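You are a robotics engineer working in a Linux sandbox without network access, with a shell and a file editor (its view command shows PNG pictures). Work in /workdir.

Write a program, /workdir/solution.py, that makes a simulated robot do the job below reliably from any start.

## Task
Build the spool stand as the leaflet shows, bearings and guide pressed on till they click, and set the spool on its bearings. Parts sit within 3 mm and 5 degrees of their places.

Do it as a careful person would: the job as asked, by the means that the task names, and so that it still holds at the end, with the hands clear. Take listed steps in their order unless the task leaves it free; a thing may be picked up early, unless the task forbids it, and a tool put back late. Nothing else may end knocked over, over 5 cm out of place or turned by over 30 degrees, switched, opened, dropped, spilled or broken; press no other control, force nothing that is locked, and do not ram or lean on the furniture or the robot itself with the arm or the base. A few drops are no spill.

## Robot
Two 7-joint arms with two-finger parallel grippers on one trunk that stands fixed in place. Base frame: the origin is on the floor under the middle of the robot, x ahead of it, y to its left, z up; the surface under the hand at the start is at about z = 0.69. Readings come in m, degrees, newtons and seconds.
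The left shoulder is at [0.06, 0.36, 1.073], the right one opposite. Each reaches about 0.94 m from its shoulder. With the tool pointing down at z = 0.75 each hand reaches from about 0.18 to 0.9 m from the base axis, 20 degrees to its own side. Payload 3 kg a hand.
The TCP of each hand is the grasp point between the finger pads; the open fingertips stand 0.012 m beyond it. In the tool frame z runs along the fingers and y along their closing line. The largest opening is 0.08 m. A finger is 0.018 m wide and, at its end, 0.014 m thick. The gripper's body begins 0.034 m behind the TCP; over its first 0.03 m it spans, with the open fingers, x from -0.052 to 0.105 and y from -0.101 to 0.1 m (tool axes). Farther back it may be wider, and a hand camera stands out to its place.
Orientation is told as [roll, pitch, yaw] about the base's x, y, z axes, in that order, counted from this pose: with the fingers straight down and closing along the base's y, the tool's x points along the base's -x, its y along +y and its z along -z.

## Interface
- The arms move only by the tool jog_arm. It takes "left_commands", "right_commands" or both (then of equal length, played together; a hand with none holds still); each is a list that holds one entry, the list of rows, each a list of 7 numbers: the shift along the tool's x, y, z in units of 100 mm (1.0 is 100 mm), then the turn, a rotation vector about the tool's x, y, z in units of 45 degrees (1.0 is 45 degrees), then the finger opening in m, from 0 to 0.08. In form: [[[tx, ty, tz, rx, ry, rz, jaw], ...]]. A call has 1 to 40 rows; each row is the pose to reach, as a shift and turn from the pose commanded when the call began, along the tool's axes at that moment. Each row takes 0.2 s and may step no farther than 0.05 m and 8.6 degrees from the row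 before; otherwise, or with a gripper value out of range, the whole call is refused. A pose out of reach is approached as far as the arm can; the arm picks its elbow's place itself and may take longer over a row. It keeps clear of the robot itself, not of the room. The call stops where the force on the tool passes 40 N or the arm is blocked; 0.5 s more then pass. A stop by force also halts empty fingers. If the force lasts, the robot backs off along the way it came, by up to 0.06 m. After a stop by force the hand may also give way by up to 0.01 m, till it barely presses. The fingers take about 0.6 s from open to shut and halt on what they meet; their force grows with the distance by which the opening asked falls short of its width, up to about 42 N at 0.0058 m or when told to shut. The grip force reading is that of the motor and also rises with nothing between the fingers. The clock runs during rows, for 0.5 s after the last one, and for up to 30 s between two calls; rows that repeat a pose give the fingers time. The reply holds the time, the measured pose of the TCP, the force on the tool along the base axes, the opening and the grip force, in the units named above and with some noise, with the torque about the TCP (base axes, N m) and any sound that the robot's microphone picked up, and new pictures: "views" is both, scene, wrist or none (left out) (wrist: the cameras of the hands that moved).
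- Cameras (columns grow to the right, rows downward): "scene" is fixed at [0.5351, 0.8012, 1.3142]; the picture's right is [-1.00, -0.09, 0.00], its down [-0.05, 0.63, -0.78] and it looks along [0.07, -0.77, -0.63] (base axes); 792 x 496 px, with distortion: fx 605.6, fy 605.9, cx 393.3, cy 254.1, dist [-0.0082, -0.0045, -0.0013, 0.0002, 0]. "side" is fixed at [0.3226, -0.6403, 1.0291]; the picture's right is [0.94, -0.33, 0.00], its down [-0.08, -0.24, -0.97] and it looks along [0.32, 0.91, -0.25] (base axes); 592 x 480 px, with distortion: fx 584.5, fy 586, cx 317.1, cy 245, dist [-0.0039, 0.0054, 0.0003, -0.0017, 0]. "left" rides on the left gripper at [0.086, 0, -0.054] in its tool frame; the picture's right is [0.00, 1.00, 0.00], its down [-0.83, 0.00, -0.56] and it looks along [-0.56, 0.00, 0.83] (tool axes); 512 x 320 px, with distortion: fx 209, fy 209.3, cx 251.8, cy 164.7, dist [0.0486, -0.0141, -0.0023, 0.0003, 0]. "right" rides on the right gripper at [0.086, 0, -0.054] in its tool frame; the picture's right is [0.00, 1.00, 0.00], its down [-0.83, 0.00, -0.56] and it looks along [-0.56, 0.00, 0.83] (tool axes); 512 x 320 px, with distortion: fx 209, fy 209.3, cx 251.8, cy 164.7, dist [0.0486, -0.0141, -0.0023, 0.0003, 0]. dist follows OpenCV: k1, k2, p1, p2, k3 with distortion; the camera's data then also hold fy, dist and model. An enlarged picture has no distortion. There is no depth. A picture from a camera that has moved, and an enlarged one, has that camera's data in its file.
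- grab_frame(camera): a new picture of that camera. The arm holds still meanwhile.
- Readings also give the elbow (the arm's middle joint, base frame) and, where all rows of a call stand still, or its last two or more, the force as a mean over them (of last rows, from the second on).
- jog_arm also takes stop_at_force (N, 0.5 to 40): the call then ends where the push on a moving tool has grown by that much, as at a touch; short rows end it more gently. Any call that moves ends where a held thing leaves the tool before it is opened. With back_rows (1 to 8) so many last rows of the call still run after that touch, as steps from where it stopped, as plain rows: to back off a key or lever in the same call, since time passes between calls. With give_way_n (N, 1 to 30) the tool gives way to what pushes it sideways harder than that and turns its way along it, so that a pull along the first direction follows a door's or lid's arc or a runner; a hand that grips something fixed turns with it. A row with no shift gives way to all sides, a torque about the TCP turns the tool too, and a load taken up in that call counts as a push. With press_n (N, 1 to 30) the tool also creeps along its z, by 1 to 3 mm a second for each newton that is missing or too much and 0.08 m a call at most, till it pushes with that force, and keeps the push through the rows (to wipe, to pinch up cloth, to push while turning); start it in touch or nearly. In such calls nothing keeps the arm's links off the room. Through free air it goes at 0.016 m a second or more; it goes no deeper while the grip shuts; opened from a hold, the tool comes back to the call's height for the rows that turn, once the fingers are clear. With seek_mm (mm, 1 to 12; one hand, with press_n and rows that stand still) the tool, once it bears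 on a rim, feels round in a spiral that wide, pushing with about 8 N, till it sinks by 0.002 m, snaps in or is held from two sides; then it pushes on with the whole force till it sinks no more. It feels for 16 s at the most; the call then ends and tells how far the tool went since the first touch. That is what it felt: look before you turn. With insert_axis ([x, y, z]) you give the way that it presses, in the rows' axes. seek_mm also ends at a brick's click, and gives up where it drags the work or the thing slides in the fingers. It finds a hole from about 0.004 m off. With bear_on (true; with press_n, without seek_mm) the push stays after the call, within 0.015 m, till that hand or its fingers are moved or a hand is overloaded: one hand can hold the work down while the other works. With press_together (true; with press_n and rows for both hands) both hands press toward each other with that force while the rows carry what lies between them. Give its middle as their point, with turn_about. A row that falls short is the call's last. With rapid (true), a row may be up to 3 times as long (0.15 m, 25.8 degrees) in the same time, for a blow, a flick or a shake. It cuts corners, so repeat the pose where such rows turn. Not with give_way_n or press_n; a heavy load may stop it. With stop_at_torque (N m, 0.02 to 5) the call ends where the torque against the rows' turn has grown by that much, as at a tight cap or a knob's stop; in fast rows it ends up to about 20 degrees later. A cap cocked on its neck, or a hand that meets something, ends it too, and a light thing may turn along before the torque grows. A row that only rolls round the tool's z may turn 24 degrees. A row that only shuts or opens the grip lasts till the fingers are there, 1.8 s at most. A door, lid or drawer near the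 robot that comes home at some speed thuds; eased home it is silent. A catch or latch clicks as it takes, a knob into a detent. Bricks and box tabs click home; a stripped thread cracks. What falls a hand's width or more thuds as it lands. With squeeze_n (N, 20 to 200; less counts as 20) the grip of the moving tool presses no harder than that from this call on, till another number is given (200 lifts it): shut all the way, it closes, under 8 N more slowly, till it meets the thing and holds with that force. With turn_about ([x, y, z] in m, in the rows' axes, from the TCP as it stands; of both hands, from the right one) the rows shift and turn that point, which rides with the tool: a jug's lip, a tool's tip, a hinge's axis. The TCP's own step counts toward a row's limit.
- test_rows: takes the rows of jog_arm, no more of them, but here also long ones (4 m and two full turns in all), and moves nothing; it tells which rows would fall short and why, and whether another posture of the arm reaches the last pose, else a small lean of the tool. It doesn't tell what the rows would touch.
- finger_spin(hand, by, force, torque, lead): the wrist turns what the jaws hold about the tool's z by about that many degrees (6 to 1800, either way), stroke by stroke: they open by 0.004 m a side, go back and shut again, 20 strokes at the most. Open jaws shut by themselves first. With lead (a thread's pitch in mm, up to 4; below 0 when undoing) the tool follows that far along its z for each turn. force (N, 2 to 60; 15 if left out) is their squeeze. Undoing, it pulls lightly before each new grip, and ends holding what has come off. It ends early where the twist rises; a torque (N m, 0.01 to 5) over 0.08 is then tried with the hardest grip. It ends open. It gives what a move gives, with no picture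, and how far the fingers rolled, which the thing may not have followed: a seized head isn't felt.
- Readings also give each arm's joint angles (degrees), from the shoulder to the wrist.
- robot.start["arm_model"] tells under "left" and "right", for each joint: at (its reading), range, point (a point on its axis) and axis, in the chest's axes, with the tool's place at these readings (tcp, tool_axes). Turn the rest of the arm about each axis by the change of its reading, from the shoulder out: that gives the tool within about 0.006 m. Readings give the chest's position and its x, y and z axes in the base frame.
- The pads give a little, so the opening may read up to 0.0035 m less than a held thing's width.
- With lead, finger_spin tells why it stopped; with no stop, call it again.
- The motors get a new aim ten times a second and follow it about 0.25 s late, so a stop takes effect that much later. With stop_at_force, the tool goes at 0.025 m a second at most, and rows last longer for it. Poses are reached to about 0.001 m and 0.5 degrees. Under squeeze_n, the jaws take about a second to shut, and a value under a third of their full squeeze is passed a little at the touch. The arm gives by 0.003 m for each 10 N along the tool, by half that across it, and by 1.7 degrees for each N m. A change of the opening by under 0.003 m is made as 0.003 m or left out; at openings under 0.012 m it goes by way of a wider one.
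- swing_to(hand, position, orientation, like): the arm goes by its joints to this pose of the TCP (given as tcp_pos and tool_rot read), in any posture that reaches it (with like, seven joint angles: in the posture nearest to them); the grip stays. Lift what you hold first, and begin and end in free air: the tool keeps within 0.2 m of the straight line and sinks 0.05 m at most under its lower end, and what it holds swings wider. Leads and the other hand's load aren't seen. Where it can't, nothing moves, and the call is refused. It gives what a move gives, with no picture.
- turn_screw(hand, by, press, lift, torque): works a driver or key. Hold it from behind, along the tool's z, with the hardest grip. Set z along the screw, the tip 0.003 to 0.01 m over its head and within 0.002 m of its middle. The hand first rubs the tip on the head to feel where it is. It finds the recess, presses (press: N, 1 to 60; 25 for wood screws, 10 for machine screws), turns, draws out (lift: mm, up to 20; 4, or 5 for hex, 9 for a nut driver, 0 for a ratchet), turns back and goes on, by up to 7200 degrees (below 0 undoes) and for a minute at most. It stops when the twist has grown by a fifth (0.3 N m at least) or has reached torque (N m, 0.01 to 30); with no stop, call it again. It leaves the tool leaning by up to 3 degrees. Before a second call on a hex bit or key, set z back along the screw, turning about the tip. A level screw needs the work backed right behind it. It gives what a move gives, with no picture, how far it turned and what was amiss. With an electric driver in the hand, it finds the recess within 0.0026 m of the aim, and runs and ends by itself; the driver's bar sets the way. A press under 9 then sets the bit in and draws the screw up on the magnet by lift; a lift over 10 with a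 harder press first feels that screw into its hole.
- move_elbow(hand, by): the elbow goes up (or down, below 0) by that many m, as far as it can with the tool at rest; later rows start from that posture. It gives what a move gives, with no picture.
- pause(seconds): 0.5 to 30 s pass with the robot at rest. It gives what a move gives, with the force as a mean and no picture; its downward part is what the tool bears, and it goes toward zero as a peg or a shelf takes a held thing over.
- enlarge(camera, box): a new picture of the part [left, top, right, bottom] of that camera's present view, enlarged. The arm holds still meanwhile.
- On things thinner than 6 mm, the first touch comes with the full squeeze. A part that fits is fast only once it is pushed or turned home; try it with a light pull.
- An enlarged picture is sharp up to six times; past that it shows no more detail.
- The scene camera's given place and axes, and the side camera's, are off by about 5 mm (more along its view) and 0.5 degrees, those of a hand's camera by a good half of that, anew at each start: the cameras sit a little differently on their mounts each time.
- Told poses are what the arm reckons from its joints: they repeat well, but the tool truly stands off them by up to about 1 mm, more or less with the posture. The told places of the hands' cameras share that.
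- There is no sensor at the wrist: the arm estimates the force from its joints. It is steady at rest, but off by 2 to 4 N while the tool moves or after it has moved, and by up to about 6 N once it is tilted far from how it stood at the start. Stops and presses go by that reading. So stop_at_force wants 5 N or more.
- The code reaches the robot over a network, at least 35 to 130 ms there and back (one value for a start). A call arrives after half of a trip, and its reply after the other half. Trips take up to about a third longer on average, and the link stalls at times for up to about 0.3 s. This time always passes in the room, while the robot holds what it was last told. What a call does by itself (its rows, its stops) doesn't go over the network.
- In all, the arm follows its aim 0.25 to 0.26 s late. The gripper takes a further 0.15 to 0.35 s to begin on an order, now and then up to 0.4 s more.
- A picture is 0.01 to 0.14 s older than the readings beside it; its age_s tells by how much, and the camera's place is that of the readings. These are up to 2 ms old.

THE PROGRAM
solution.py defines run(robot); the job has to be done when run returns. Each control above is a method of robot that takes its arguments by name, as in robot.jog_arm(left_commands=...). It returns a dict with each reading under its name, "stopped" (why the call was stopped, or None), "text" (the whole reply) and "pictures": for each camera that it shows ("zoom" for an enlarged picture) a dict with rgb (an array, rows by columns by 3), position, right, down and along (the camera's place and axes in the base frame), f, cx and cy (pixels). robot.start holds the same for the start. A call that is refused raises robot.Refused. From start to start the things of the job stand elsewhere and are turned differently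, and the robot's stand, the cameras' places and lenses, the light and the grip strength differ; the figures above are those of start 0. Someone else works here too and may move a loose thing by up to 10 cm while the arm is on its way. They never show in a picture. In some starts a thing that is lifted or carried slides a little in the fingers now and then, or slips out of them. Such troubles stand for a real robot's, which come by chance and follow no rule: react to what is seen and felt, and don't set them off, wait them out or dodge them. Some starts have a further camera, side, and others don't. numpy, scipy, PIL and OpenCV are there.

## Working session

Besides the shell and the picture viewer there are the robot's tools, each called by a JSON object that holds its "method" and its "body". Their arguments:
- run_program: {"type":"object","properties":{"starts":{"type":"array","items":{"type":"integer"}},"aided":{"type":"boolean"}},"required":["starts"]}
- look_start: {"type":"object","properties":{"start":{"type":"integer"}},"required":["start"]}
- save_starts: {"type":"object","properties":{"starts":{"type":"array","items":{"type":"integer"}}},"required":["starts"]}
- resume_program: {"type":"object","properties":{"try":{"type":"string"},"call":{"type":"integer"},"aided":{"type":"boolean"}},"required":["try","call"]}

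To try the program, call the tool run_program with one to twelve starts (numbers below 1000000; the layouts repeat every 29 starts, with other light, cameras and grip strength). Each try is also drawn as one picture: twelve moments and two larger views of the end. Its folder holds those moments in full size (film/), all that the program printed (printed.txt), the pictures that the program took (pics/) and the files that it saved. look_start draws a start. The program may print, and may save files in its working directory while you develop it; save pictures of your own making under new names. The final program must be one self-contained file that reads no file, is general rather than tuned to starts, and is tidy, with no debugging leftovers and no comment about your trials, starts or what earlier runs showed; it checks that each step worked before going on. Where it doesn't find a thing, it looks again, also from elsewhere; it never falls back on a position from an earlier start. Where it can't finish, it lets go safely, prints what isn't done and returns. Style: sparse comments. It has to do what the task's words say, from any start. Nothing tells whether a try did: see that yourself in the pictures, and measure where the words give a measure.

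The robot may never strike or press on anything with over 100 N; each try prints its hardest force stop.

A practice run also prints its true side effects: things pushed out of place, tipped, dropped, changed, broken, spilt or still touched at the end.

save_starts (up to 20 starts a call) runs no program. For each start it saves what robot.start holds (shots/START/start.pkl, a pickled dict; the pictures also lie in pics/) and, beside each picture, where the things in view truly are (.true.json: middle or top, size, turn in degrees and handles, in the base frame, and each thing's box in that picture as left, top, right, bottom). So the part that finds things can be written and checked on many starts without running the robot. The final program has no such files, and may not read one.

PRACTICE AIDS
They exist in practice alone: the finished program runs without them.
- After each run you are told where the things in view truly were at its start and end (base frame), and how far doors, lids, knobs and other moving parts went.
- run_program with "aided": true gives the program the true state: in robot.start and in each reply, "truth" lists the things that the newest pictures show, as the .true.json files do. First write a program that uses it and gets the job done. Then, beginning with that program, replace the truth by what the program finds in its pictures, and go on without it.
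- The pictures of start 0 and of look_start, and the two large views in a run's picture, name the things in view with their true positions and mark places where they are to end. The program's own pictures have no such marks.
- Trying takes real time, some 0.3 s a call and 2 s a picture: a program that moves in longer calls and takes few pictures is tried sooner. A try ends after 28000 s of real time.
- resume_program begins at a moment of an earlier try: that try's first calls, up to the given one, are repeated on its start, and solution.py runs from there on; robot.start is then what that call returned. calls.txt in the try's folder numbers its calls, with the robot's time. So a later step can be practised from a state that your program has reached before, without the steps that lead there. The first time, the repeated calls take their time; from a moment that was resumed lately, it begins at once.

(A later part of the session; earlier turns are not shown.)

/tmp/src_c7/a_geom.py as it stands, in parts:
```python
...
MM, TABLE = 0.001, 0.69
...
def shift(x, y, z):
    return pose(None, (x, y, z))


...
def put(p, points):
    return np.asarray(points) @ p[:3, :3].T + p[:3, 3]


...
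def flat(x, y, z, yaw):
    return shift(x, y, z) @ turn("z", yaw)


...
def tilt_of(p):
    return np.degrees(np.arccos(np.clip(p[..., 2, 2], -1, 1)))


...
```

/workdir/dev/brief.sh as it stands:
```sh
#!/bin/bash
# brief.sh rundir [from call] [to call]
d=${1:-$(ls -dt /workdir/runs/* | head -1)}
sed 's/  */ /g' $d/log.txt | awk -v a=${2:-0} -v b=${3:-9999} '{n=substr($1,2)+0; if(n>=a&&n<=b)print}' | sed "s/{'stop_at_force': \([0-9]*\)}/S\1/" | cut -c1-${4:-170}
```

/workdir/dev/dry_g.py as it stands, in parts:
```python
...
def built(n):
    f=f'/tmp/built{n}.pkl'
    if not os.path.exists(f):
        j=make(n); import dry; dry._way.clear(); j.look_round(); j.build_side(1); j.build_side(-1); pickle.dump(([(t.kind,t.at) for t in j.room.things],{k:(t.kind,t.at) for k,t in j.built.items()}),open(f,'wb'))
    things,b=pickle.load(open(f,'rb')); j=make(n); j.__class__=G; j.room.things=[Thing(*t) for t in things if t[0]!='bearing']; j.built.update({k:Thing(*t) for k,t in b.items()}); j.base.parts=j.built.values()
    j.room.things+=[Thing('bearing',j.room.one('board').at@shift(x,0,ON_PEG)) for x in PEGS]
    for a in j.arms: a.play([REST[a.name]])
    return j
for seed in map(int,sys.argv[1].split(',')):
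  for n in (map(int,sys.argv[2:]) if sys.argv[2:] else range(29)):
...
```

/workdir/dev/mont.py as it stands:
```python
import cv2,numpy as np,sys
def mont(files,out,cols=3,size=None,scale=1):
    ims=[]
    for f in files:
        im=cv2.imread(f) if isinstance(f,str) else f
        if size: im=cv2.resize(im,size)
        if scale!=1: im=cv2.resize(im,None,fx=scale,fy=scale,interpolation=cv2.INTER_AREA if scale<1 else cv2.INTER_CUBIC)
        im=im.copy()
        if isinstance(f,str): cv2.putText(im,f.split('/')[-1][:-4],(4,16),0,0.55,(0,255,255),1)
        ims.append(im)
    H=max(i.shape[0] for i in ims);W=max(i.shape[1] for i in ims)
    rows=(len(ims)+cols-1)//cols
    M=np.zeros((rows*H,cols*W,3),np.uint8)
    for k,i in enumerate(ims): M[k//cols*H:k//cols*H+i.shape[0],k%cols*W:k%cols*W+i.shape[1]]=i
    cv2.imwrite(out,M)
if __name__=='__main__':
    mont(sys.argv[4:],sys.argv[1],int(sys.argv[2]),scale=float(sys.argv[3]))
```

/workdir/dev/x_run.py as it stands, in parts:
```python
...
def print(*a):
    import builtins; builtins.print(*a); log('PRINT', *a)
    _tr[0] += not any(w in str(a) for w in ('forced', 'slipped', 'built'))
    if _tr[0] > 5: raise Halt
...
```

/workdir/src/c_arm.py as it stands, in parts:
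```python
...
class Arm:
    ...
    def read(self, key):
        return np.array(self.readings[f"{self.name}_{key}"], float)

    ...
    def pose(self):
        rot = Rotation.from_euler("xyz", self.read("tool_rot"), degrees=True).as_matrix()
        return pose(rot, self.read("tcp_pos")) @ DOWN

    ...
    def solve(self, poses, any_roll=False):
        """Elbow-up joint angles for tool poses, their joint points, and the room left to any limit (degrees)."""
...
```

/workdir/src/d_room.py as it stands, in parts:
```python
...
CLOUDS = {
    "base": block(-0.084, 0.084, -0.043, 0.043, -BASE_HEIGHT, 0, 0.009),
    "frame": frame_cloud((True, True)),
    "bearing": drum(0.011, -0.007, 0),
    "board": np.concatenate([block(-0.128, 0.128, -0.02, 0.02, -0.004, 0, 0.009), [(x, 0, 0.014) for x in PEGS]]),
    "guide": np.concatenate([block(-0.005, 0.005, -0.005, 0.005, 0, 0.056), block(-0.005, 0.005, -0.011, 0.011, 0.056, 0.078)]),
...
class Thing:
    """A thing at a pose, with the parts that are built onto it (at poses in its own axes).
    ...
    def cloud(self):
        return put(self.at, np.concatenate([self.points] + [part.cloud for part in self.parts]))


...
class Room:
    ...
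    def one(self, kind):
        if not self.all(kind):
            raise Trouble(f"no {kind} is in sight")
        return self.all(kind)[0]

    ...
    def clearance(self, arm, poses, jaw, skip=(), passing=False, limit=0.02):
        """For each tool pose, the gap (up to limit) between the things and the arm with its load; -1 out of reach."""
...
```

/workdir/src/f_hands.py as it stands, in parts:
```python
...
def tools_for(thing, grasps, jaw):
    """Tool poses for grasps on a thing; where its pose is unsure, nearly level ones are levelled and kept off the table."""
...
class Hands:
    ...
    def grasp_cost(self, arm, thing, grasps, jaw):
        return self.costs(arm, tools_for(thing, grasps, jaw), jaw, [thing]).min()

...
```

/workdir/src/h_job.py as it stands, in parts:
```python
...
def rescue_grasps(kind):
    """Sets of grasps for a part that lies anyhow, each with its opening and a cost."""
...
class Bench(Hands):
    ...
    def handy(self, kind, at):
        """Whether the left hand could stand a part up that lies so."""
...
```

View /workdir/runs/068_start98/film.png

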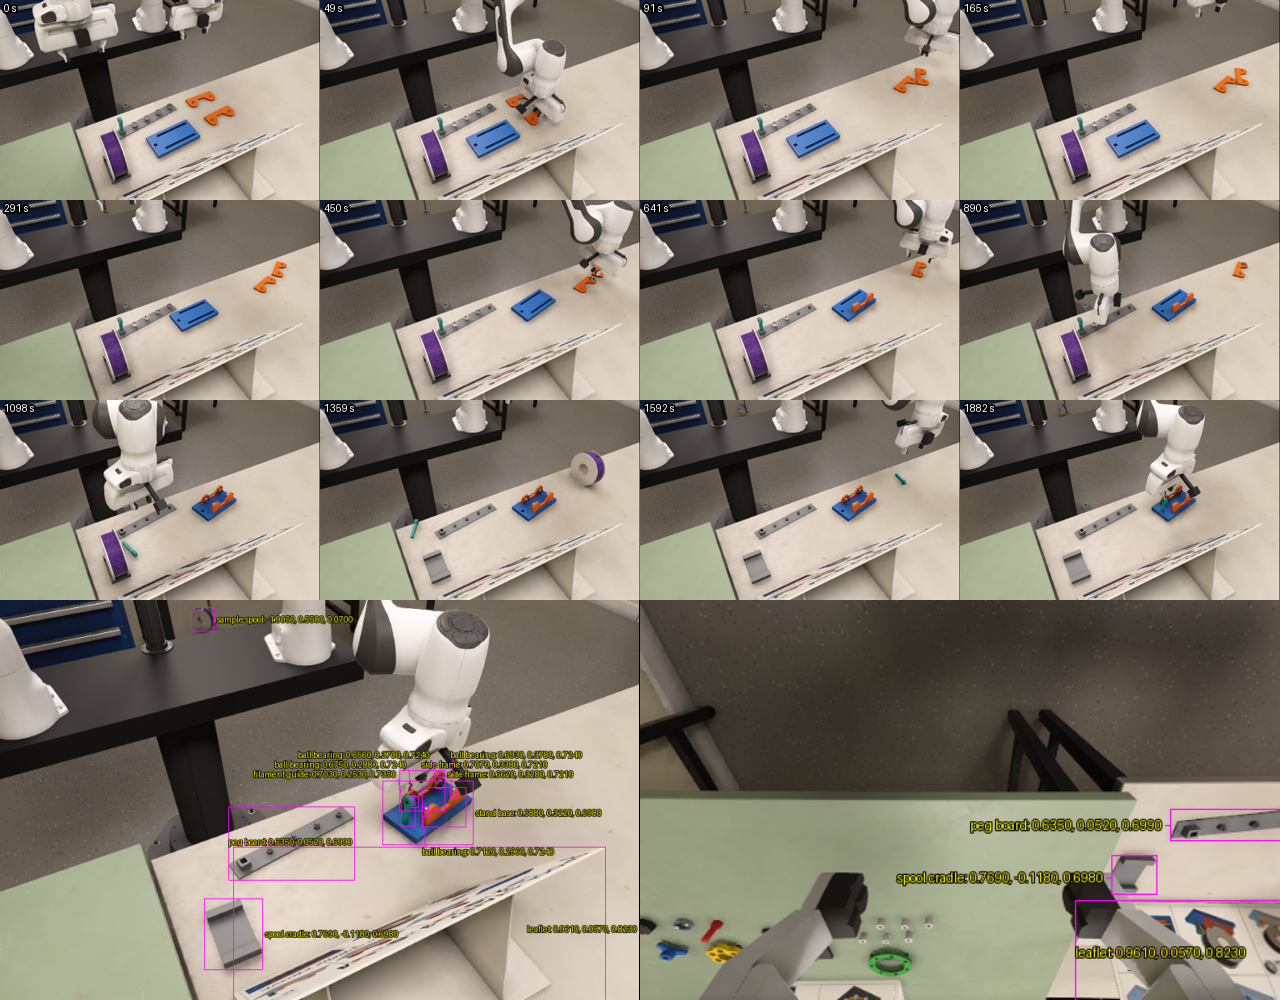

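```bash
cd /workdir; cat src/e_survey.py; cat src/g_push.py src/z_run.py
```

```text
# ---------------------------------------------------------------- the overview

AREA = grid(0.32, 0.64, 0, step=0.004) + (0.72, 0.18, TABLE)
LEAFLET_LEAN = 27
BOARD_HEIGHT, BEARING_HEIGHT, ON_PEG, CRADLED = 0.004, 0.007, 0.015, 0.076
PEG_LEVEL = TABLE + BOARD_HEIGHT + ON_PEG


def footprint(outline, gap):
    """Points inside a flat outline, and points round it at this gap."""
    points = grid(0.16, 0.16, 0, step=0.003)
    contour = (np.array(outline) / MM).astype(np.float32)
    depth = np.array([cv2.pointPolygonTest(contour, tuple(p[:2] / MM), True) for p in points]) * MM
    return tuple(p[np.linspace(0, len(p) - 1, 60).astype(int)]
                 for p in (points[(depth > 0.002) & (depth < 0.014)], points[abs(depth + gap) < 0.0015]))


def white_point(picture):
    uv = picture.project(grid(0.1, 0.25, 0, step=0.005) + (0.72, 0.25, TABLE))
    colours = picture.sample(uv)[picture.shows(uv)]
    colour = np.median(colours[colours.min(1) >= np.median(colours.min(1))], 0)
    return colour / colour.mean()


class Survey:
    """Finds the things roughly in one overview from each hand. What is found is hidden from later searches."""

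    def __init__(self, pictures):
        self.pictures, self.light, self.grey, self.bare = pictures, [], [], []
        for picture in pictures:
            rgb, uv = picture.rgb, picture.project(AREA)
            light = rgb.mean(-1) / np.percentile(picture.sample(uv)[picture.shows(uv)].mean(-1), 70)
            colour = np.ptp(rgb, axis=-1) / (rgb.max(-1) + 1)
            green = (rgb[..., 1] - rgb[..., ::2].max(-1)) / (rgb[..., 1] + 1)
            shade = 1 - light / (cv2.morphologyEx(light, cv2.MORPH_CLOSE, np.ones((35, 35))) + 0.01)
            self.light.append(light)
            self.grey.append(((shade - 0.12) / 0.15).clip(0, 1) * (colour < 0.4) * (light > 0.2))
            self.bare.append(((light > 0.55) & (shade < 0.15) & (colour < 0.16) & (green < 0.03)).astype(np.float32))
        patch = (self.look(self.bare, AREA) > 0.4).reshape(len(np.unique(AREA[:, 0])), -1).astype(np.uint8)
        _, labels, stats, _ = cv2.connectedComponentsWithStats(cv2.morphologyEx(patch, cv2.MORPH_OPEN, np.ones((3, 3))))
        spots = AREA[labels.ravel() == 1 + stats[1:, cv2.CC_STAT_AREA].argmax(), :2]
        self.area = AREA[inset(ConvexHull(spots), AREA) > -0.01]
        # Farther back, the next table's leaflet blends with the top; the near part shows the true edge.
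        self.top = ConvexHull(spots[spots[:, 1] >= spots[spots[:, 0] < spots[:, 0].min() + 0.16, 1].min()])

    def colour(self, name):
        return [((tint(p.rgb, name) - 0.3) / 0.35).clip(0, 1) for p in self.pictures]

    def look(self, fields, points):
        total, count = 0.0, 0
        for picture, field in zip(self.pictures, fields):
            uv = picture.project(points)
            shown = picture.shows(uv)
            total, count = total + shown * picture.sample(uv, field), count + shown
        return total / np.maximum(count, 1)

    def hide(self, thing):
        for picture in self.pictures:
            picture.hide(thing.cloud)
        return thing

    def search(self, fields, height, inside, outside, yaws, spacing=1, others=None):
        """The score and pose at which the fields cover most inside points, and (the others) fewest outside ones."""
        seeds = self.area + UP * height
        seeds = seeds[self.look(fields, seeds) > 0.4][::spacing]
        best = (0.0, None)
        for yaw in yaws if len(seeds) else ():
            score = self.look(fields, seeds[:, None] + put(turn("z", yaw), inside)).mean(1)
            hopeful = np.argsort(-score)[:100]
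            score = score[hopeful] - self.look(others or fields, seeds[hopeful, None] + put(turn("z", yaw), outside)).mean(1)
            if score.max() > best[0]:
                best = (score.max(), flat(*seeds[hopeful[score.argmax()]], yaw))
        return best

    def sharpen(self, kind, *guesses):
        thing = Thing(kind, guesses[0])
        fits = [fit(p, SHAPES[kind], guess, (0.007, 0.007, 0, 0, 0, 4), 0.01) for p in self.pictures for guess in guesses]
        thing.at = max(fits, key=lambda f: f[1])[0]
        return thing

    def spool(self, heights, last_seen):
        """An upright spool with its middle at one of these heights; a finger may hide much of it."""
        def arc(radius, offsets, angles):
            return np.array([(radius * np.sin(a), y, radius * np.cos(a) - 0.064) for y in offsets for a in np.radians(angles)])

        inside = arc(0.064, (-0.012, 0, 0.012), range(-110, 21, 10))
        outside = np.concatenate([arc(0.07, (-0.027, 0.027), range(-100, 21, 15)), arc(0.076, (-0.012, 0, 0.012), (-130, -120, 35, 45))])
        found = [self.search(self.colour("purple"), height + 0.064, inside, outside, range(-90, 90, 4)) for height in heights]
        score, at = max(found, key=lambda f: f[0])
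        return [self.sharpen("spool", raised(at, -0.064), *(spool.at for spool in last_seen))] if score > 0.4 else []

    def toppled_spool(self):
        """A lying spool shows only an arc of its winding, on the side toward a camera."""
        arcs = []
        for picture, purple in zip(self.pictures, self.colour("purple")):
            uv = picture.project(self.area + UP * 0.023)
            arcs.append((self.area[picture.shows(uv) & (picture.sample(uv, cv2.erode(purple, None)) > 0.4)], picture.camera[:3, 3]))
        arc, eye = max(arcs, key=lambda found: len(found[0]))
        if len(arc) < 5:
            return []
        near = np.median(arc, 0) + UP * 0.023
        return [self.hide(Thing("toppled spool", shift(*near + 0.055 * heading(bearing_of(near - eye))), askew=True))]

    def leaflet(self):
        """Found by the fine dark line along its foot."""
        lines = []
        for light in self.light:
            ridge = cv2.morphologyEx(np.log(cv2.blur(light, (3, 1)) + 0.03), cv2.MORPH_BLACKHAT, np.ones((7, 1)))
            lines.append((ridge / 0.05).clip(0, 1) * (light > 0.5))
        foot = grid(0, 0.21, 0, step=0.007)
        score, at = self.search(lines, 0, foot, foot - 0.012 * X, range(-25, 26), 3)
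        return [self.hide(Thing("leaflet", at @ turn("y", LEAFLET_LEAN)))] if score > 0.3 else []

    def base(self):
        score, at = self.search(self.colour("blue"), 0.009, *footprint(BASE_OUTLINE, 0.012), range(0, 180, 5), 3)
        if score < 0.3:
            return []
        at = raised(at, BASE_HEIGHT - 0.009)
        return [self.sharpen("base", at, at @ FLIP)]

    def patch(self, kind):
        """Where a part's colour shows, whatever its pose."""
        score, at = self.search(self.colour(SHAPES[kind].colour), 0.012, grid(0.012, 0.012, 0, step=0.004), UP[None], [0])
        return [self.hide(Thing(kind, at @ shift(*-CLOUDS[kind].mean(0)), askew=True))] if score > 0.2 else []

    def frames(self, count):
        found, marks = [], footprint(FRAME_OUTLINE - (0, 0.01), 0.009)
        for _ in range(count):
            score, at = self.search(self.colour("orange"), PLATE / 2, *marks, range(0, 360, 6))
            found += [self.hide(self.sharpen("frame", at @ shift(0, -0.01, 0)))] if score > 0.4 else self.patch("frame")
        return found

    def board(self):
        marks = footprint(box(-0.128, 0.128, -0.02, 0.02), 0.008)
        score, at = self.search(self.grey, BOARD_HEIGHT, *marks, range(-180, 0, 2), 2, [1 - bare for bare in self.bare])
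        return [Thing("board", at)] if score > 0.3 else []

    def guide(self, yaw):
        post = np.array([(0, 0, z) for z in np.arange(-0.045, 0.008, 0.003)])
        score, at = self.search(self.colour("teal"), EYE, post, np.array([(0, 0, 0.03), (0, 0, -0.08)]), [yaw])
        return [Thing("guide", at @ shift(0, 0, BOARD_HEIGHT - EYE))] if score > 0.6 else self.patch("guide")


def any_pose(picture, kind):
    """The pose of a part that may have fallen anyhow, and the share of its edges that agree."""
    shape, random = SHAPES[kind], np.random.default_rng(0)
    coloured = cv2.blur(tint(picture.rgb, shape.colour), (3, 3)) > 0.5
    mask = cv2.morphologyEx((coloured & (picture.hidden == 0)).astype(np.uint8), cv2.MORPH_OPEN, np.ones((5, 5)))
    if mask.sum() < 200:
        return None, 0.0
    far = 0.012 * picture.f / (picture.camera[2, 3] - TABLE)
    mask = cv2.morphologyEx(mask, cv2.MORPH_CLOSE, cv2.getStructuringElement(cv2.MORPH_ELLIPSE, (int(far) * 3 // 2 | 1,) * 2))
    rim = max(cv2.findContours(mask, cv2.RETR_EXTERNAL, cv2.CHAIN_APPROX_NONE)[0], key=cv2.contourArea)
    mask = cv2.fillPoly(0 * mask, [rim], 1)
    rim = rim[np.linspace(0, len(rim) - 1, 60).astype(int), 0].astype(np.float32)
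    off = cv2.distanceTransform(1 - (mask | picture.hidden), cv2.DIST_L2, 3)
    points = shape.points(np.eye(4))
    middle = points.mean(0)
    points = (points - middle)[np.linspace(0, len(points) - 1, 110).astype(int)]
    centre = np.argwhere(mask).mean(0)[::-1]

    def costs(turns, places):
        world = np.einsum("nij,pj->npi", turns.as_matrix(), points) + places[:, None]
        uv = picture.project(world).astype(np.float32)
        missed = np.sqrt(sum((uv[:, :, None, k] - rim[:, k]) ** 2 for k in range(2)).min(1))
        aloft = (abs(world[..., 2].min(1) - TABLE - 0.008) - 0.01).clip(0)
        return (picture.sample(uv, off).clip(0, far).mean(1) + missed.clip(0, far).mean(1)) / far + 20 * aloft

    def settle(turns, freedom):
        heights = TABLE + 0.008 * freedom[2] - (turns.as_matrix()[:, 2] @ points.T).min(1)
        places = picture.on_level(centre, heights[:, None])
        best = np.argsort(costs(turns, places))[:20]
        for spread in np.geomspace(1, 0.15, 12):
            again = np.repeat(best, 25)
            noise = random.normal(size=(len(again), 6)) * freedom * spread * (np.arange(len(again)) % 25 > 0)[:, None]
            turns, places = Rotation.from_rotvec(noise[:, 3:] * 0.15) * turns[again], places[again] + noise[:, :3] * 0.005
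            cost = costs(turns, places).reshape(-1, 25)
            best = (np.arange(len(cost)) * 25 + cost.argmin(1))[np.argsort(cost.min(1))]
        return [pose(turns[k].as_matrix(), places[k]) @ shift(*-middle) for k in best[:6]]

    square = [Rotation.from_euler("z", yaw, degrees=True) * Rotation.create_group("O") for yaw in range(0, 90, 9)]
    guesses = []
    for turns, freedom in ((Rotation.concatenate(square), (1, 1, 0, 0, 0, 1)), (Rotation.random(3000, random), (1,) * 6)):
        for axis in range(3):
            guesses += settle(turns[abs(turns.as_matrix()[:, 2]).argmax(1) == axis], np.array(freedom))
    fits = [fit(picture, shape, guess, (0.006, 0.006, 0.006, 8, 8, 8), 0.004) for guess in guesses]
    return max(fits, key=lambda f: f[1] - costs(Rotation.from_matrix([f[0][:3, :3]]), put(f[0], [middle]))[0])


# ---------------------------------------------------------------- towing the base, which is too wide to grip

HOOK_POINTS = (-0.069, -0.026, -0.017, -0.008, 0, 0.008, 0.017, 0.026, 0.045)


def hooks(x, side):
    """Tool poses, in the base's axes, that dip a corner of one open finger into a slot; the most upright first."""
    tools, tips = [], np.array([(a, b, 0.012) for a in (-0.009, 0.009) for b in (-OPEN / 2 - 0.014, OPEN / 2 + 0.014)])
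    for along, across, yaw in itertools.product((10, -10, 25, -25, 40, -40), (27, 40), (0, 90, 180, 270)):
        if along * x > -0.1:
            tool = turn("y", along) @ turn("x", -side * across) @ hold((0, 0, 0), yaw)
            corner = min(put(tool, tips), key=lambda p: p[2])
            tools.append(shift(*(x, side * (SLOT_Y + MM), 0) - corner) @ tool)
    return tools


def plan_tow(room, arm, goals):
    """The straight tow, in line with its middle, that takes the base nearest to a goal: hook and shift."""
    base, goals, tows = room.one("base"), cKDTree(goals[:, :2]), []
    outline, others = base.cloud[::3, :2], cKDTree(np.concatenate([t.cloud[:, :2] for t in room.things if t is not base]))
    least = min(0.012, others.query(outline)[0].min() - MM)
    for x, side in itertools.product(HOOK_POINTS, (-1, 1)):
        ray = np.outer(np.arange(36) * 0.01, base.level[:3, :3] @ unit((x, side * SLOT_Y, 0)))
        free = (others.query(ray[:, None, :2] + outline)[0].min(1) > least) & (inset(room.top, base.place + ray) > 0.07)
        ray = ray[np.logical_and.accumulate(free)]
        left_over = goals.query((base.place + ray)[:, :2])[0].clip(0.007)
        if len(ray) < 2 or left_over.argmin() < 2:
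            continue
        ray = ray[:left_over.argmin() + 1]
        tools = hooks(x, side)
        entry = room.clearance(arm, [raised(base.level @ t, h) for t in tools for h in (0, 0.04)], OPEN, [base])
        for tool in [t for t, gap in zip(tools, entry.reshape(-1, 2).min(1)) if gap > 0.006][:8]:
            gaps = room.clearance(arm, [shift(*end) @ base.level @ tool for end in ray], OPEN, [base])
            end = np.logical_and.accumulate(gaps > 0.005).sum() - 1
            tilt = np.arccos(-tool[2, 2])
            tows.append((left_over[end] + 0.02 * tilt + 0.1 * abs(x) + 0.0002 * end, end, (tool, ray[end])))
    tows = [tow for tow in tows if tow[1] > 1]
    if not tows:
        raise Trouble("there is no way to tow the base within reach")
    return min(tows, key=lambda tow: tow[0])[2]


def run(robot):
    Job(robot).work()
```

```bash
cd /workdir; cat src/b_vision.py
```

```text
# ---------------------------------------------------------------- pictures and edge fitting

def tint(rgb, name):
    """How strongly pixels show a part's colour: about 0 on the table, 1 on the part."""
    r, g, b = (rgb[..., k] + 6.0 for k in range(3))
    if name == "orange":
        glare = np.interp(r, (200, 245), (1, 1.9))
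        return np.minimum(glare * np.minimum((r - g) / (r + g) / 0.26, (r - b) / (r + b) / 0.40), 1.1)
    if name == "blue":
        return np.minimum((b - r) / (b + r) / 0.30, (b - g) / (b + g) / 0.14)
    if name == "teal":
        return np.minimum(np.minimum((g - r) / (g + r), (b - r) / (b + r)) / 0.28, 1.3 + (g - b) / (g + b) / 0.15)
    if name == "purple":
        return np.minimum((r - g) / (r + g) / 0.16, (b - g) / (b + g) / 0.24)
    raise ValueError(name)


class Picture:
    """An undistorted, white-balanced picture from a hand's camera."""

    def __init__(self, raw, hand, mount, white=(1, 1, 1)):
        self.rgb = (raw["rgb"] / np.asarray(white)).astype(np.float32)
        self.f, self.centre = raw["f"], np.array([raw["cx"], raw["cy"]])
        self.size = np.array(self.rgb.shape[1::-1])
        self.hand, self.mount, self.hidden = hand, mount, np.zeros(self.rgb.shape[:2], np.uint8)

    @property
    def camera(self):
        return self.hand @ self.mount

    def project(self, points):
        q = put(inv(self.camera), points)
        return q[..., :2] / np.maximum(q[..., 2:], 1e-3) * self.f + self.centre

    def ray(self, uv):
        d = (np.asarray(uv, float) - self.centre) / self.f
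        return unit(np.concatenate([d, np.ones_like(d[..., :1])], -1)) @ self.camera[:3, :3].T

    def on_level(self, uv, z):
        eye, d = self.camera[:3, 3], self.ray(uv)
        return eye + d * (z - eye[2]) / d[..., 2:]

    def sample(self, uv, image=None):
        image, spots = self.rgb if image is None else image, np.reshape(uv, (-1, 2)).astype(np.float32)
        table = np.concatenate([spots, np.zeros((1024 - len(spots) % 1024, 2), np.float32)]).reshape(-1, 1024, 2)
        values = cv2.remap(image, table, None, cv2.INTER_LINEAR, borderMode=cv2.BORDER_REPLICATE)
        return values.reshape(-1, *image.shape[2:])[:len(spots)].reshape(*np.shape(uv)[:-1], *image.shape[2:])

    def hide(self, points):
        cv2.fillConvexPoly(self.hidden, cv2.convexHull(self.project(points).clip(-9e3, 9e3).astype(np.int32)), 1)

    def hide_fingers(self, jaw):
        for side in (-1, 1):
            for zs, ys in (((-0.008, 0.013), (-0.001, 0.016)), ((-0.035, -0.006), (0.005, 0.03))):
                self.hide(put(self.hand, [(x, side * (jaw / 2 + y), z) for x in (-0.012, 0.012) for y in ys for z in zs]))

    def shows(self, uv, margin=0):
        return ((uv > margin) & (uv < self.size - 1 - margin)).all(-1) & (self.sample(uv, self.hidden) == 0)


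class Shape:
    """Sample points on a part's edges, each with the normals of the two faces that meet there.

    An OUTLINE is a silhouette of the part's colour, a CREASE lies between two faces in view. On a face that
    looks at the camera, a STEP is where it gets darker, and a HOLE where it does so within the part's colour."""
    OUTLINE, CREASE, HOLE, STEP = range(4)

    def __init__(self, colour=None, palest=0.5):
        self.colour, self.palest, self.rows = colour, palest, []

    def line(self, a, b, face, other, kind, step):
        a, b = np.asarray(a, float), np.asarray(b, float)
        n = max(1, int(round(np.linalg.norm(b - a) / step)))
        for t in (np.arange(n) + 0.5) / n:
            self.rows.append(np.r_[a + (b - a) * t, unit(b - a), face, other, kind])

    def loop(self, corners, z, face, kind, step, at=np.eye(4), outward=1, least=1):
        rot = at[:3, :3]
        for a, b in zip(corners, np.roll(corners, -1, 0)):
            d, close = unit(b - a) * outward, min(step, np.linalg.norm(b - a) / least)
            self.line(put(at, [*a, z]), put(at, [*b, z]), rot @ [0, 0, face], rot @ [d[1], -d[0], 0], kind, close)

    def prism(self, corners, z0, z1, step, at=np.eye(4)):
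        self.loop(corners, z1, 1, self.OUTLINE, step, at)
        self.loop(corners, z0, -1, self.OUTLINE, step, at)
        sides = [at[:3, :3] @ [d[1], -d[0], 0] for d in unit(np.roll(corners, -1, 0) - corners)]
        for corner, face, other in zip(corners, sides, np.roll(sides, 1, 0)):
            self.line(put(at, [*corner, z0]), put(at, [*corner, z1]), face, other, self.OUTLINE, step / 2)

    def ring(self, radius, z, face, kind, n, at=np.eye(4), outward=1):
        for a in np.arange(n) * 360 / n:
            out, rot = heading(a), at[:3, :3]
            self.rows.append(np.r_[put(at, out * radius + UP * z), rot @ heading(a + 90), rot @ UP * face,
                                   rot @ out * outward, kind])

    def points(self, at):
        return put(at, np.array(self.rows)[:, :3])

    def seen_from(self, eye):
        rows = np.array(self.rows)
        point, along, face, other, kind = rows[:, :3], rows[:, 3:6], rows[:, 6:9], rows[:, 9:12], rows[:, 12]
        view = unit(eye - point)
        a, b = (view * face).sum(1), (view * other).sum(1)
        show = np.where(kind == self.OUTLINE, a * b < 0, (a > 0.1) & ((b > 0.1) | (kind != self.CREASE)))
        out = np.where((kind == self.OUTLINE)[:, None], face + other, other)
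        return point[show], along[show], out[show], kind[show]


def find_edges(picture, shape, at, reach):
    """Image edges within reach (m) of the shape's own: model points, pixels, normals, and how many were due."""
    point, along, out, kind = shape.seen_from(put(inv(at), picture.camera[:3, 3]))
    uv = picture.project(put(at, point))
    keep = picture.shows(uv, 5)
    point, along, out, kind, uv = (a[keep] for a in (point, along, out, kind, uv))
    if not len(point):
        return point, uv, uv, 0
    tangent = unit(picture.project(put(at, point + along * 1e-4)) - uv)
    normal = tangent[:, ::-1] * [-1, 1]
    normal *= np.where(((picture.project(put(at, point + out * 1e-4)) - uv) * normal).sum(1) < 0, -1, 1)[:, None]
    span = np.maximum(reach * picture.f / np.linalg.norm(put(at, point) - picture.camera[:3, 3], axis=1), 1.5)
    s = np.arange(-np.ceil(span.max()) - 4, np.ceil(span.max()) + 4.1, 0.5)
    line = uv[:, None] + s[None, :, None] * normal[:, None]
    profile = sum(picture.sample(line + k * tangent[:, None]) for k in (-2, -1, 0, 1, 2)) / 5
    slope = gaussian_filter1d(profile, 1.8, axis=1, order=1) * 2
    smooth = gaussian_filter1d(profile, 1.5, axis=1)
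    inner, outer = np.roll(smooth, 5, 1), np.roll(smooth, -5, 1)
    strength = np.linalg.norm(slope, axis=-1)
    good = strength > 0.03 * np.linalg.norm(smooth, axis=-1) + 1.0
    good &= (outer.sum(-1) < 0.85 * inner.sum(-1)) | (kind <= Shape.CREASE)[:, None]
    good &= (strength >= np.roll(strength, 1, 1)) & (strength >= np.roll(strength, -1, 1)) & (abs(s) <= span[:, None])
    if shape.colour:
        mine, theirs = tint(inner, shape.colour), tint(outer, shape.colour)
        outline = (mine > shape.palest) * (theirs < mine - 0.7 * shape.palest) * np.interp(theirs / shape.palest, (1.2, 2.8), (1, 0.05))
        good = good * np.select([kind[:, None] == Shape.OUTLINE, kind[:, None] == Shape.STEP], [outline, 1], (mine > 0.5) & (theirs > 0.1))
    score = good * strength * np.exp(-0.5 * (s / span[:, None]) ** 2)
    i, rows = score.argmax(1).clip(1, len(s) - 2), np.arange(len(point))
    lo, mid, hi = strength[rows, i - 1], strength[rows, i], strength[rows, i + 1]
    offset = s[i] + 0.25 * (lo - hi) / np.minimum(lo - 2 * mid + hi, -1e-6)
    ok = score[rows, i] > 0
    return point[ok], (uv + offset[:, None] * normal)[ok], normal[ok], len(point)


def contrast(picture, shape, at, offsets, gap=0.7 * MM):
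    """For each offset of the shape (in its own axes): how well its bright-to-dark steps meet the picture's."""
    rows = np.array(shape.rows)
    rows = rows[rows[:, 12] == Shape.STEP]
    light = np.log(picture.rgb.mean(-1) + 6)
    inner, outer = (picture.sample(picture.project(put(at, offsets[:, None] + rows[:, :3] + way * rows[:, 9:12])), light)
                    for way in (-gap, gap))
    return (inner - outer).clip(-0.7, 0.7).mean(1) / 0.7


def grid(*spans, step):
    return np.array(list(itertools.product(*(np.arange(-round(s / step), round(s / step) + 1) * step for s in spans))))


def misfit(picture, at, edges):
    point, pixel, normal, _ = edges
    return ((picture.project(put(at, point)) - pixel) * normal).sum(1)


def refine(residuals, x, soft):
    """Robust Gauss-Newton steps on x, which is scaled so that its prior is 0 give or take 1."""
    for _ in range(4):
        r = residuals(x)
        jac = np.stack([(residuals(x + step) - r) / 0.01 for step in np.eye(len(x)) * 0.01], 1)
        weight = min(1, 60 / len(r)) / (soft ** 2 + r ** 2)
        x = x - np.linalg.solve(jac.T * weight @ jac + np.eye(len(x)), jac.T * weight @ r + x)
    return x


def fit(picture, shape, guess, slack, reach):
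    """The part's pose from its edges, and the share of them that agree.

    slack: how far each of the guess's own six freedoms may be off (m, degrees; 0 holds it)."""
    slack, x = np.r_[slack[:3], np.radians(slack[3:])], np.zeros(6)
    scale = picture.f / np.linalg.norm(shape.points(guess).mean(0) - picture.camera[:3, 3])
    for step in (reach, reach, reach / 2, reach / 4, 0.5 * MM, 0.4 * MM):
        edges = find_edges(picture, shape, guess @ twist(x * slack), step)
        if len(edges[0]) < 8:
            return guess, 0.0
        x = refine(lambda y: misfit(picture, guess @ twist(y * slack), edges), x, max(0.5, 0.25 * step * scale))
    at = guess @ twist(x * slack)
    return at, float((abs(misfit(picture, at, edges)) < max(1, 0.2 * MM * scale)).sum() / edges[3])


def covered(picture, shape, at):
    """How many pixels of the part's colour lie within its hull."""
    probe = copy.copy(picture)
    probe.hidden = 0 * picture.hidden
    probe.hide(shape.points(at))
    return (tint(picture.rgb[probe.hidden > 0], shape.colour) > 0.5).sum()


def fit_near(picture, shape, guess, slack, reach, others):
    """Like fit; where few edges agree, it tries the other guesses too."""
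    at, share = fit(picture, shape, guess, slack, reach)
    fits = [fit(picture, shape, other, slack, reach) for other in others if share < 0.72]
    least = 0.98 * covered(picture, shape, at)
    fits = [(far, more) for far, more in fits if more > max(share + 0.12, 0.55) and covered(picture, shape, far) > least]
    return max([(at, share), *fits], key=lambda f: f[1])


def fit_level(picture, shape, guess, reach):
    """Like fit, for a part that rests level. The base's crease and outline are easily taken for each other."""
    slack = (reach / 2, reach / 2, MM * (shape is not GUIDE), 0.4, 0.4, 4)
    at, share = fit(picture, shape, guess, slack, reach)
    level = flat(*at[:2, 3], guess[2, 3], bearing_of(at[:3, 0]))
    others = [level @ shift(*by) for by in grid(0.0035, 0.0035, 0, step=0.0035) if shape is BASE and share < 0.95]
    return max([(at, share)] + [fit(picture, shape, other, slack, 0.002) for other in others], key=lambda f: f[1])


def box(x0, x1, y0, y1):
    return np.array([(x0, y0), (x1, y0), (x1, y1), (x0, y1)])


# ---------------------------------------------------------------- the parts
# Base: origin in the middle of its top, x toward the guide's socket.
# Frame: origin in the middle of its foot, half-way through the plate; y to the lobes, z along the pins.
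# Bearing: origin in the middle of its upper face. Guide: origin at its foot, x through the eye.
# Spool: origin in its middle, y along its axis; z along it once it has toppled.

BASE_HEIGHT, BASE_OUTLINE = 0.016, box(-0.084, 0.084, -0.043, 0.043)
SLOT_X, SLOT_Y, SLOT_DEPTH, SOCKET_X = -0.012, 0.0285, 0.010, 0.070
PLATE, PIN_X, PIN_Y, PIN_TOP, BEARING_TOP = 0.008, 0.042, 0.028, 0.0135, 0.0125
EYE, SOCKET_DEPTH, SPOOL_HEIGHT = 0.067, 0.010, 0.087
LOBE = [(0.042 + 0.018 * np.cos(a), 0.032 + 0.018 * np.sin(a)) for a in np.radians(np.arange(0, 151, 15))]
FRAME_OUTLINE = np.array([(-0.06, 0), (0.06, 0), *LOBE, (0.014, 0.02), (-0.014, 0.02), *[(-x, y) for x, y in LOBE[::-1]]])
BASE_HOLES = [box(SLOT_X - 0.0603, SLOT_X + 0.0603, y - 0.0042, y + 0.0042) for y in (SLOT_Y, -SLOT_Y)]
BASE_HOLES.append(box(SOCKET_X - 0.0052, SOCKET_X + 0.0052, -0.0052, 0.0052))


def base_shape():
    shape = Shape("blue", 0.18)
    shape.prism(BASE_OUTLINE, -0.014, 0, 0.004)
    shape.loop(BASE_OUTLINE, 0, 1, Shape.CREASE, 0.004)
    for hole in BASE_HOLES:
        shape.loop(hole, 0, 1, Shape.HOLE, 0.004, outward=-1, least=6)
    return shape


def frame_shape():
    shape = Shape("orange")
    shape.prism(FRAME_OUTLINE, -PLATE / 2, PLATE / 2, 0.003)
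    return shape


def bearing_shape():
    shape = Shape()
    shape.ring(0.00586, -0.0003, 1, Shape.STEP, 24)
    shape.ring(0.00931, -0.0003, 1, Shape.STEP, 36, outward=-1)
    return shape


def circle(radius, n):
    return np.array([heading(a)[:2] * radius for a in np.arange(n) * 360 / n])


def guide_shape():
    shape = Shape("teal")
    shape.prism(box(-0.005, 0.005, -0.005, 0.005), 0, 0.055, 0.003)
    shape.prism(circle(0.011, 24), -0.005, 0.005, 0.003, facing(Y, X, (0, 0, EYE)))
    return shape


def spool_shape():
    shape = Shape("purple", 0.2)
    for a in range(0, 360, 5):
        out, before, after, along = put(turn("x", 90), [heading(a + b) for b in (0, -2.5, 2.5, 90)])
        shape.line(out * 0.064 - Y * 0.018, out * 0.064 + Y * 0.018, before, after, Shape.OUTLINE, 0.003)
        for side in (-1, 1):
            shape.rows.append(np.r_[out * 0.07 + Y * side * 0.02, along, out, -Y * side, Shape.STEP])
    return shape


def flange_shape():
    shape = Shape()
    shape.ring(0.07, 0.023, 1, Shape.OUTLINE, 72)
    shape.ring(0.07, 0.02, -1, Shape.OUTLINE, 72)
    shape.ring(0.0255, 0.023, 1, Shape.STEP, 36, outward=-1)
    return shape


BASE, FRAME, BEARING, GUIDE, FLANGE = base_shape(), frame_shape(), bearing_shape(), guide_shape(), flange_shape()
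SHAPES = {"base": BASE, "frame": FRAME, "bearing": BEARING, "guide": GUIDE, "spool": spool_shape(), "toppled spool": FLANGE}
```

```bash
cd /workdir; dev/brief.sh runs/068_start98 579 632 150 | grep -v ' off ' | grep -E 'set_down|fit[0-9]|any|touch|HEARD|w 0.00|lower ' | cut -c1-160 | head -70
```

```text
[579] any45 guide share 0.92 4.8s
[582] fit46 teal share 0.90 [659.44 599.74 692.61] rpy[-84.4 -0.5 -90.82] moved [-0.29 2.88 2.14] [ 3.2 0.13 -1.06]
[583] >> lower left 
[584] << lower -0.22
[585] jog l t=1568.8 [725.7 599.2 706.4] [ 0. -5.5 -0.8] F [ 2.6 -0.6 -0.2] w 0.0098 q [ 9 86 -15] 
[586] jog l t=1570.6 [725.5 599.1 731.2] [ 0. -5.5 -0.8] F [ 0.7 -0.6 -1.6] w 0.0098 q [ 9 88 -15] 
[586] >> set_down left 
[586] !! set_down the left hand has no room there
[586] >> set_down left 
[586] !! set_down the left hand has no room there
[586] >> set_down left 
[587] jog l t=1574.2 [680.9 594.5 729.3] [ -0.3 -5.4 -15.9] F [ 0.3 0.3 -1.1] w 0.0098 q [ 13 99 -29] 
[587] >> lower left 6 0.0015
[588] jog l t=1578.6 [680.9 594.4 706.1] [ -0.3 -5.4 -15.9] F [ 1.3 -0.6 -0.7] w 0.0098 q [ 12 97 -29] S6 stopped in row 19 (left hand): touch
[588] << lower 8.83
[593] any47 guide share 0.85 3.3s
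[596] fit48 teal share 0.90 [616.31 612.7 694.24] rpy[85.38 0.04 74.02] moved [ 0.2 -3.56 2.09] [-3.22 -0.39 -3.72]
[597] >> lower left 
[598] << lower -0.11
[599] jog l t=1601.3 [680.6 594.5 707. ] [ 0.1 -4.4 -16.1] F [ 2.8 0.3 -0.2] w 0.0097 q [ 11 97 -29] 
[600] jog l t=1603.1 [680.9 594.5 731.4] [ 0.1 -4.4 -16.1] F [ 3. -0.4 -1.9] w 0.0097 q [ 12 99 -29] 
[600] >> set_down left 
[600] !! set_down the left hand has no room there
[600] >> set_down left 
[600] !! set_down the left hand has no room there
[600] >> set_down left 
[601] jog l t=1606.3 [680.8 594.2 729.1] [ 0.1 -4.4 -16.1] F [ 2.4 1. -1.2] w 0.0097 q [ 12 99 -29] 
[601] >> lower left 6 0.0015
[602] jog l t=1610.5 [681.2 594.1 706.7] [ 0.1 -4.4 -16.1] F [2.3 0.2 0.6] w 0.0098 q [ 11 97 -29] S6 stopped in row 18 (left hand): touch
[602] << lower 9.49
[607] any49 guide share 0.85 4.7s
[610] fit50 teal share 0.90 [617.11 611.71 694.19] rpy[85.59 -0.47 75.3 ] moved [ 0.44 -3.28 2.25] [-2.41 -0.37 -3.03]
[611] >> lower left 
[612] << lower -0.02
[613] jog l t=1635.0 [681.2 594.7 706.9] [ -0.1 -4. -14.7] F [ 0.1 -0.4 -0.8] w 0.0097 q [ 11 97 -28] 
[614] jog l t=1636.8 [681.4 594.9 732. ] [ -0.1 -4.1 -14.6] F [ 2.2 0. -1.8] w 0.0098 q [ 11 98 -28] 
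[614] >> set_down left 
[614] !! set_down the left hand has no room there
[614] >> set_down left 
[614] !! set_down the left hand has no room there
[614] >> set_down left 
[615] jog l t=1640.1 [681.1 594.9 729.1] [ -0.4 -3.6 -14.6] F [ 2.3 1.5 -1.5] w 0.0098 q [ 11 98 -28] 
[615] >> lower left 6 0.0015
[616] jog l t=1644.3 [681.3 594.5 706.5] [ -0.1 -3.9 -14.6] F [1.3 0.3 0.9] w 0.0098 q [ 10 97 -28] S6 stopped in row 18 (left hand): touch
[616] << lower 9.11
[621] any51 guide share 0.83 4.3s
[625] fit52 teal share 0.81 [691.21 592.13 699.13] rpy[-91.81 -2.23 75.53] moved [ 0.06 -1.21 -1.99] [-5.23 0.81 3.23]
[626] >> lower left 
[627] << lower 0.2
[628] jog l t=1676.4 [626.6 608.5 706.7] [ 0.3 43.7 165.5] F [ 1.8 0.6 -1.9] w 0.0092 q [ 32 105 20] 
[629] jog l t=1678.2 [626.3 608.8 731.4] [ 0.3 43.7 165.5] F [ 0. 0.4 -1.8] w 0.0092 q [ 34 108 24] 
[629] >> set_down left 
[630] !! set_down the guide slipped out of the left hand
```

```bash
cd /workdir/dev; cat > t1.py <<'EOF'
import sys; sys.argv=['x','999999',]
import warnings; warnings.filterwarnings("ignore")
src=open('dry_g.py').read().split('for seed in')[0]; exec(src)
j=built(98%29); g=j.room.one('guide'); j.room.things.remove(g); j.room.things.remove(j.room.one('spool'))
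print([(t.kind,np.round(t.place*1000)) for t in j.room.things])
for p,r in (((614.09,612.87,697.72),(88.58,-3.65,74.6)),((616.31,612.7,694.24),(85.38,0.04,74.02)),((657.18,599.44,695.4),(-87.6,0.54,-90.62))):
    at=pose(Rotation.from_euler('xyz',r,degrees=True).as_matrix(),np.array(p)/1000); t=Thing('guide',at,True)
    print([int(min(999,j.grasp_cost(j.left,t,g,jaw)+c)) for g,jaw,c in rescue_grasps('guide')], j.handy('guide',at))
    g=rescue_grasps('guide')[5][0]; tools=np.array(tools_for(t,g,0.036)); q,_,room=j.left.solve(tools); print(np.round(tilt_of(tools)),np.round(room),j.room.clearance(j.left,tools,0.036,[t]))
    st=pose(at[:3,:3]); cloud=put(st,CLOUDS['guide'])
    print([int(j.handy('guide',flat(0.65,0.6,TABLE,yaw)@shift(*-cloud.mean(0)[:2],-cloud[:,2].min())@st)) for yaw in range(0,360,15)])
EOF
OMP_NUM_THREADS=1 python3 t1.py; python3 mont.py /tmp/m.jpg 2 1 ../runs/068_start98/any045.jpg ../runs/068_start98/any047.jpg ../runs/068_start98/any049.jpg ../runs/068_start98/any051.jpg
```

```text
[('leaflet', array([868.,  76., 690.])), ('base', array([686., 316., 706.])), ('cradle', array([ 769., -118.,  690.])), ('board', array([635.,  52., 694.])), ('next table', array([ 552., -196.,  690.])), ('bearing', array([620., 157., 709.])), ('bearing', array([628., 104., 709.])), ('bearing', array([635.,  52., 709.])), ('bearing', array([642.,  -0., 709.])), ('bearing', array([650., -53., 709.]))]
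[999, 999, 999, 999, 999, 999, 71, 999, 81, 112, 111] False
[139. 139.  43.  43.] [-90. -90. -90. -90.] [-1. -1. -1. -1.]
[1, 0, 0, 0, 0, 0, 1, 1, 1, 1, 1, 1, 1, 1, 1, 0, 1, 1, 1, 1, 1, 1, 1, 1]
[999, 999, 999, 999, 999, 52, 75, 999, 85, 115, 115] True
[143. 143.  47.  47.] [  6.   3. -90. -90.] [ 0.02 -0.02 -1.   -1.  ]
[1, 0, 0, 0, 0, 1, 1, 1, 1, 1, 1, 1, 1, 1, 1, 1, 1, 1, 1, 1, 1, 1, 1, 1]
[999, 999, 999, 999, 999, 999, 72, 999, 82, 114, 112] False
[ 44.  44. 140. 140.] [-90. -90. -90. -90.] [-1. -1. -1. -1.]
[0, 0, 0, 0, 1, 1, 1, 1, 1, 1, 1, 1, 1, 0, 0, 1, 1, 1, 1, 1, 1, 1, 1, 1]
```

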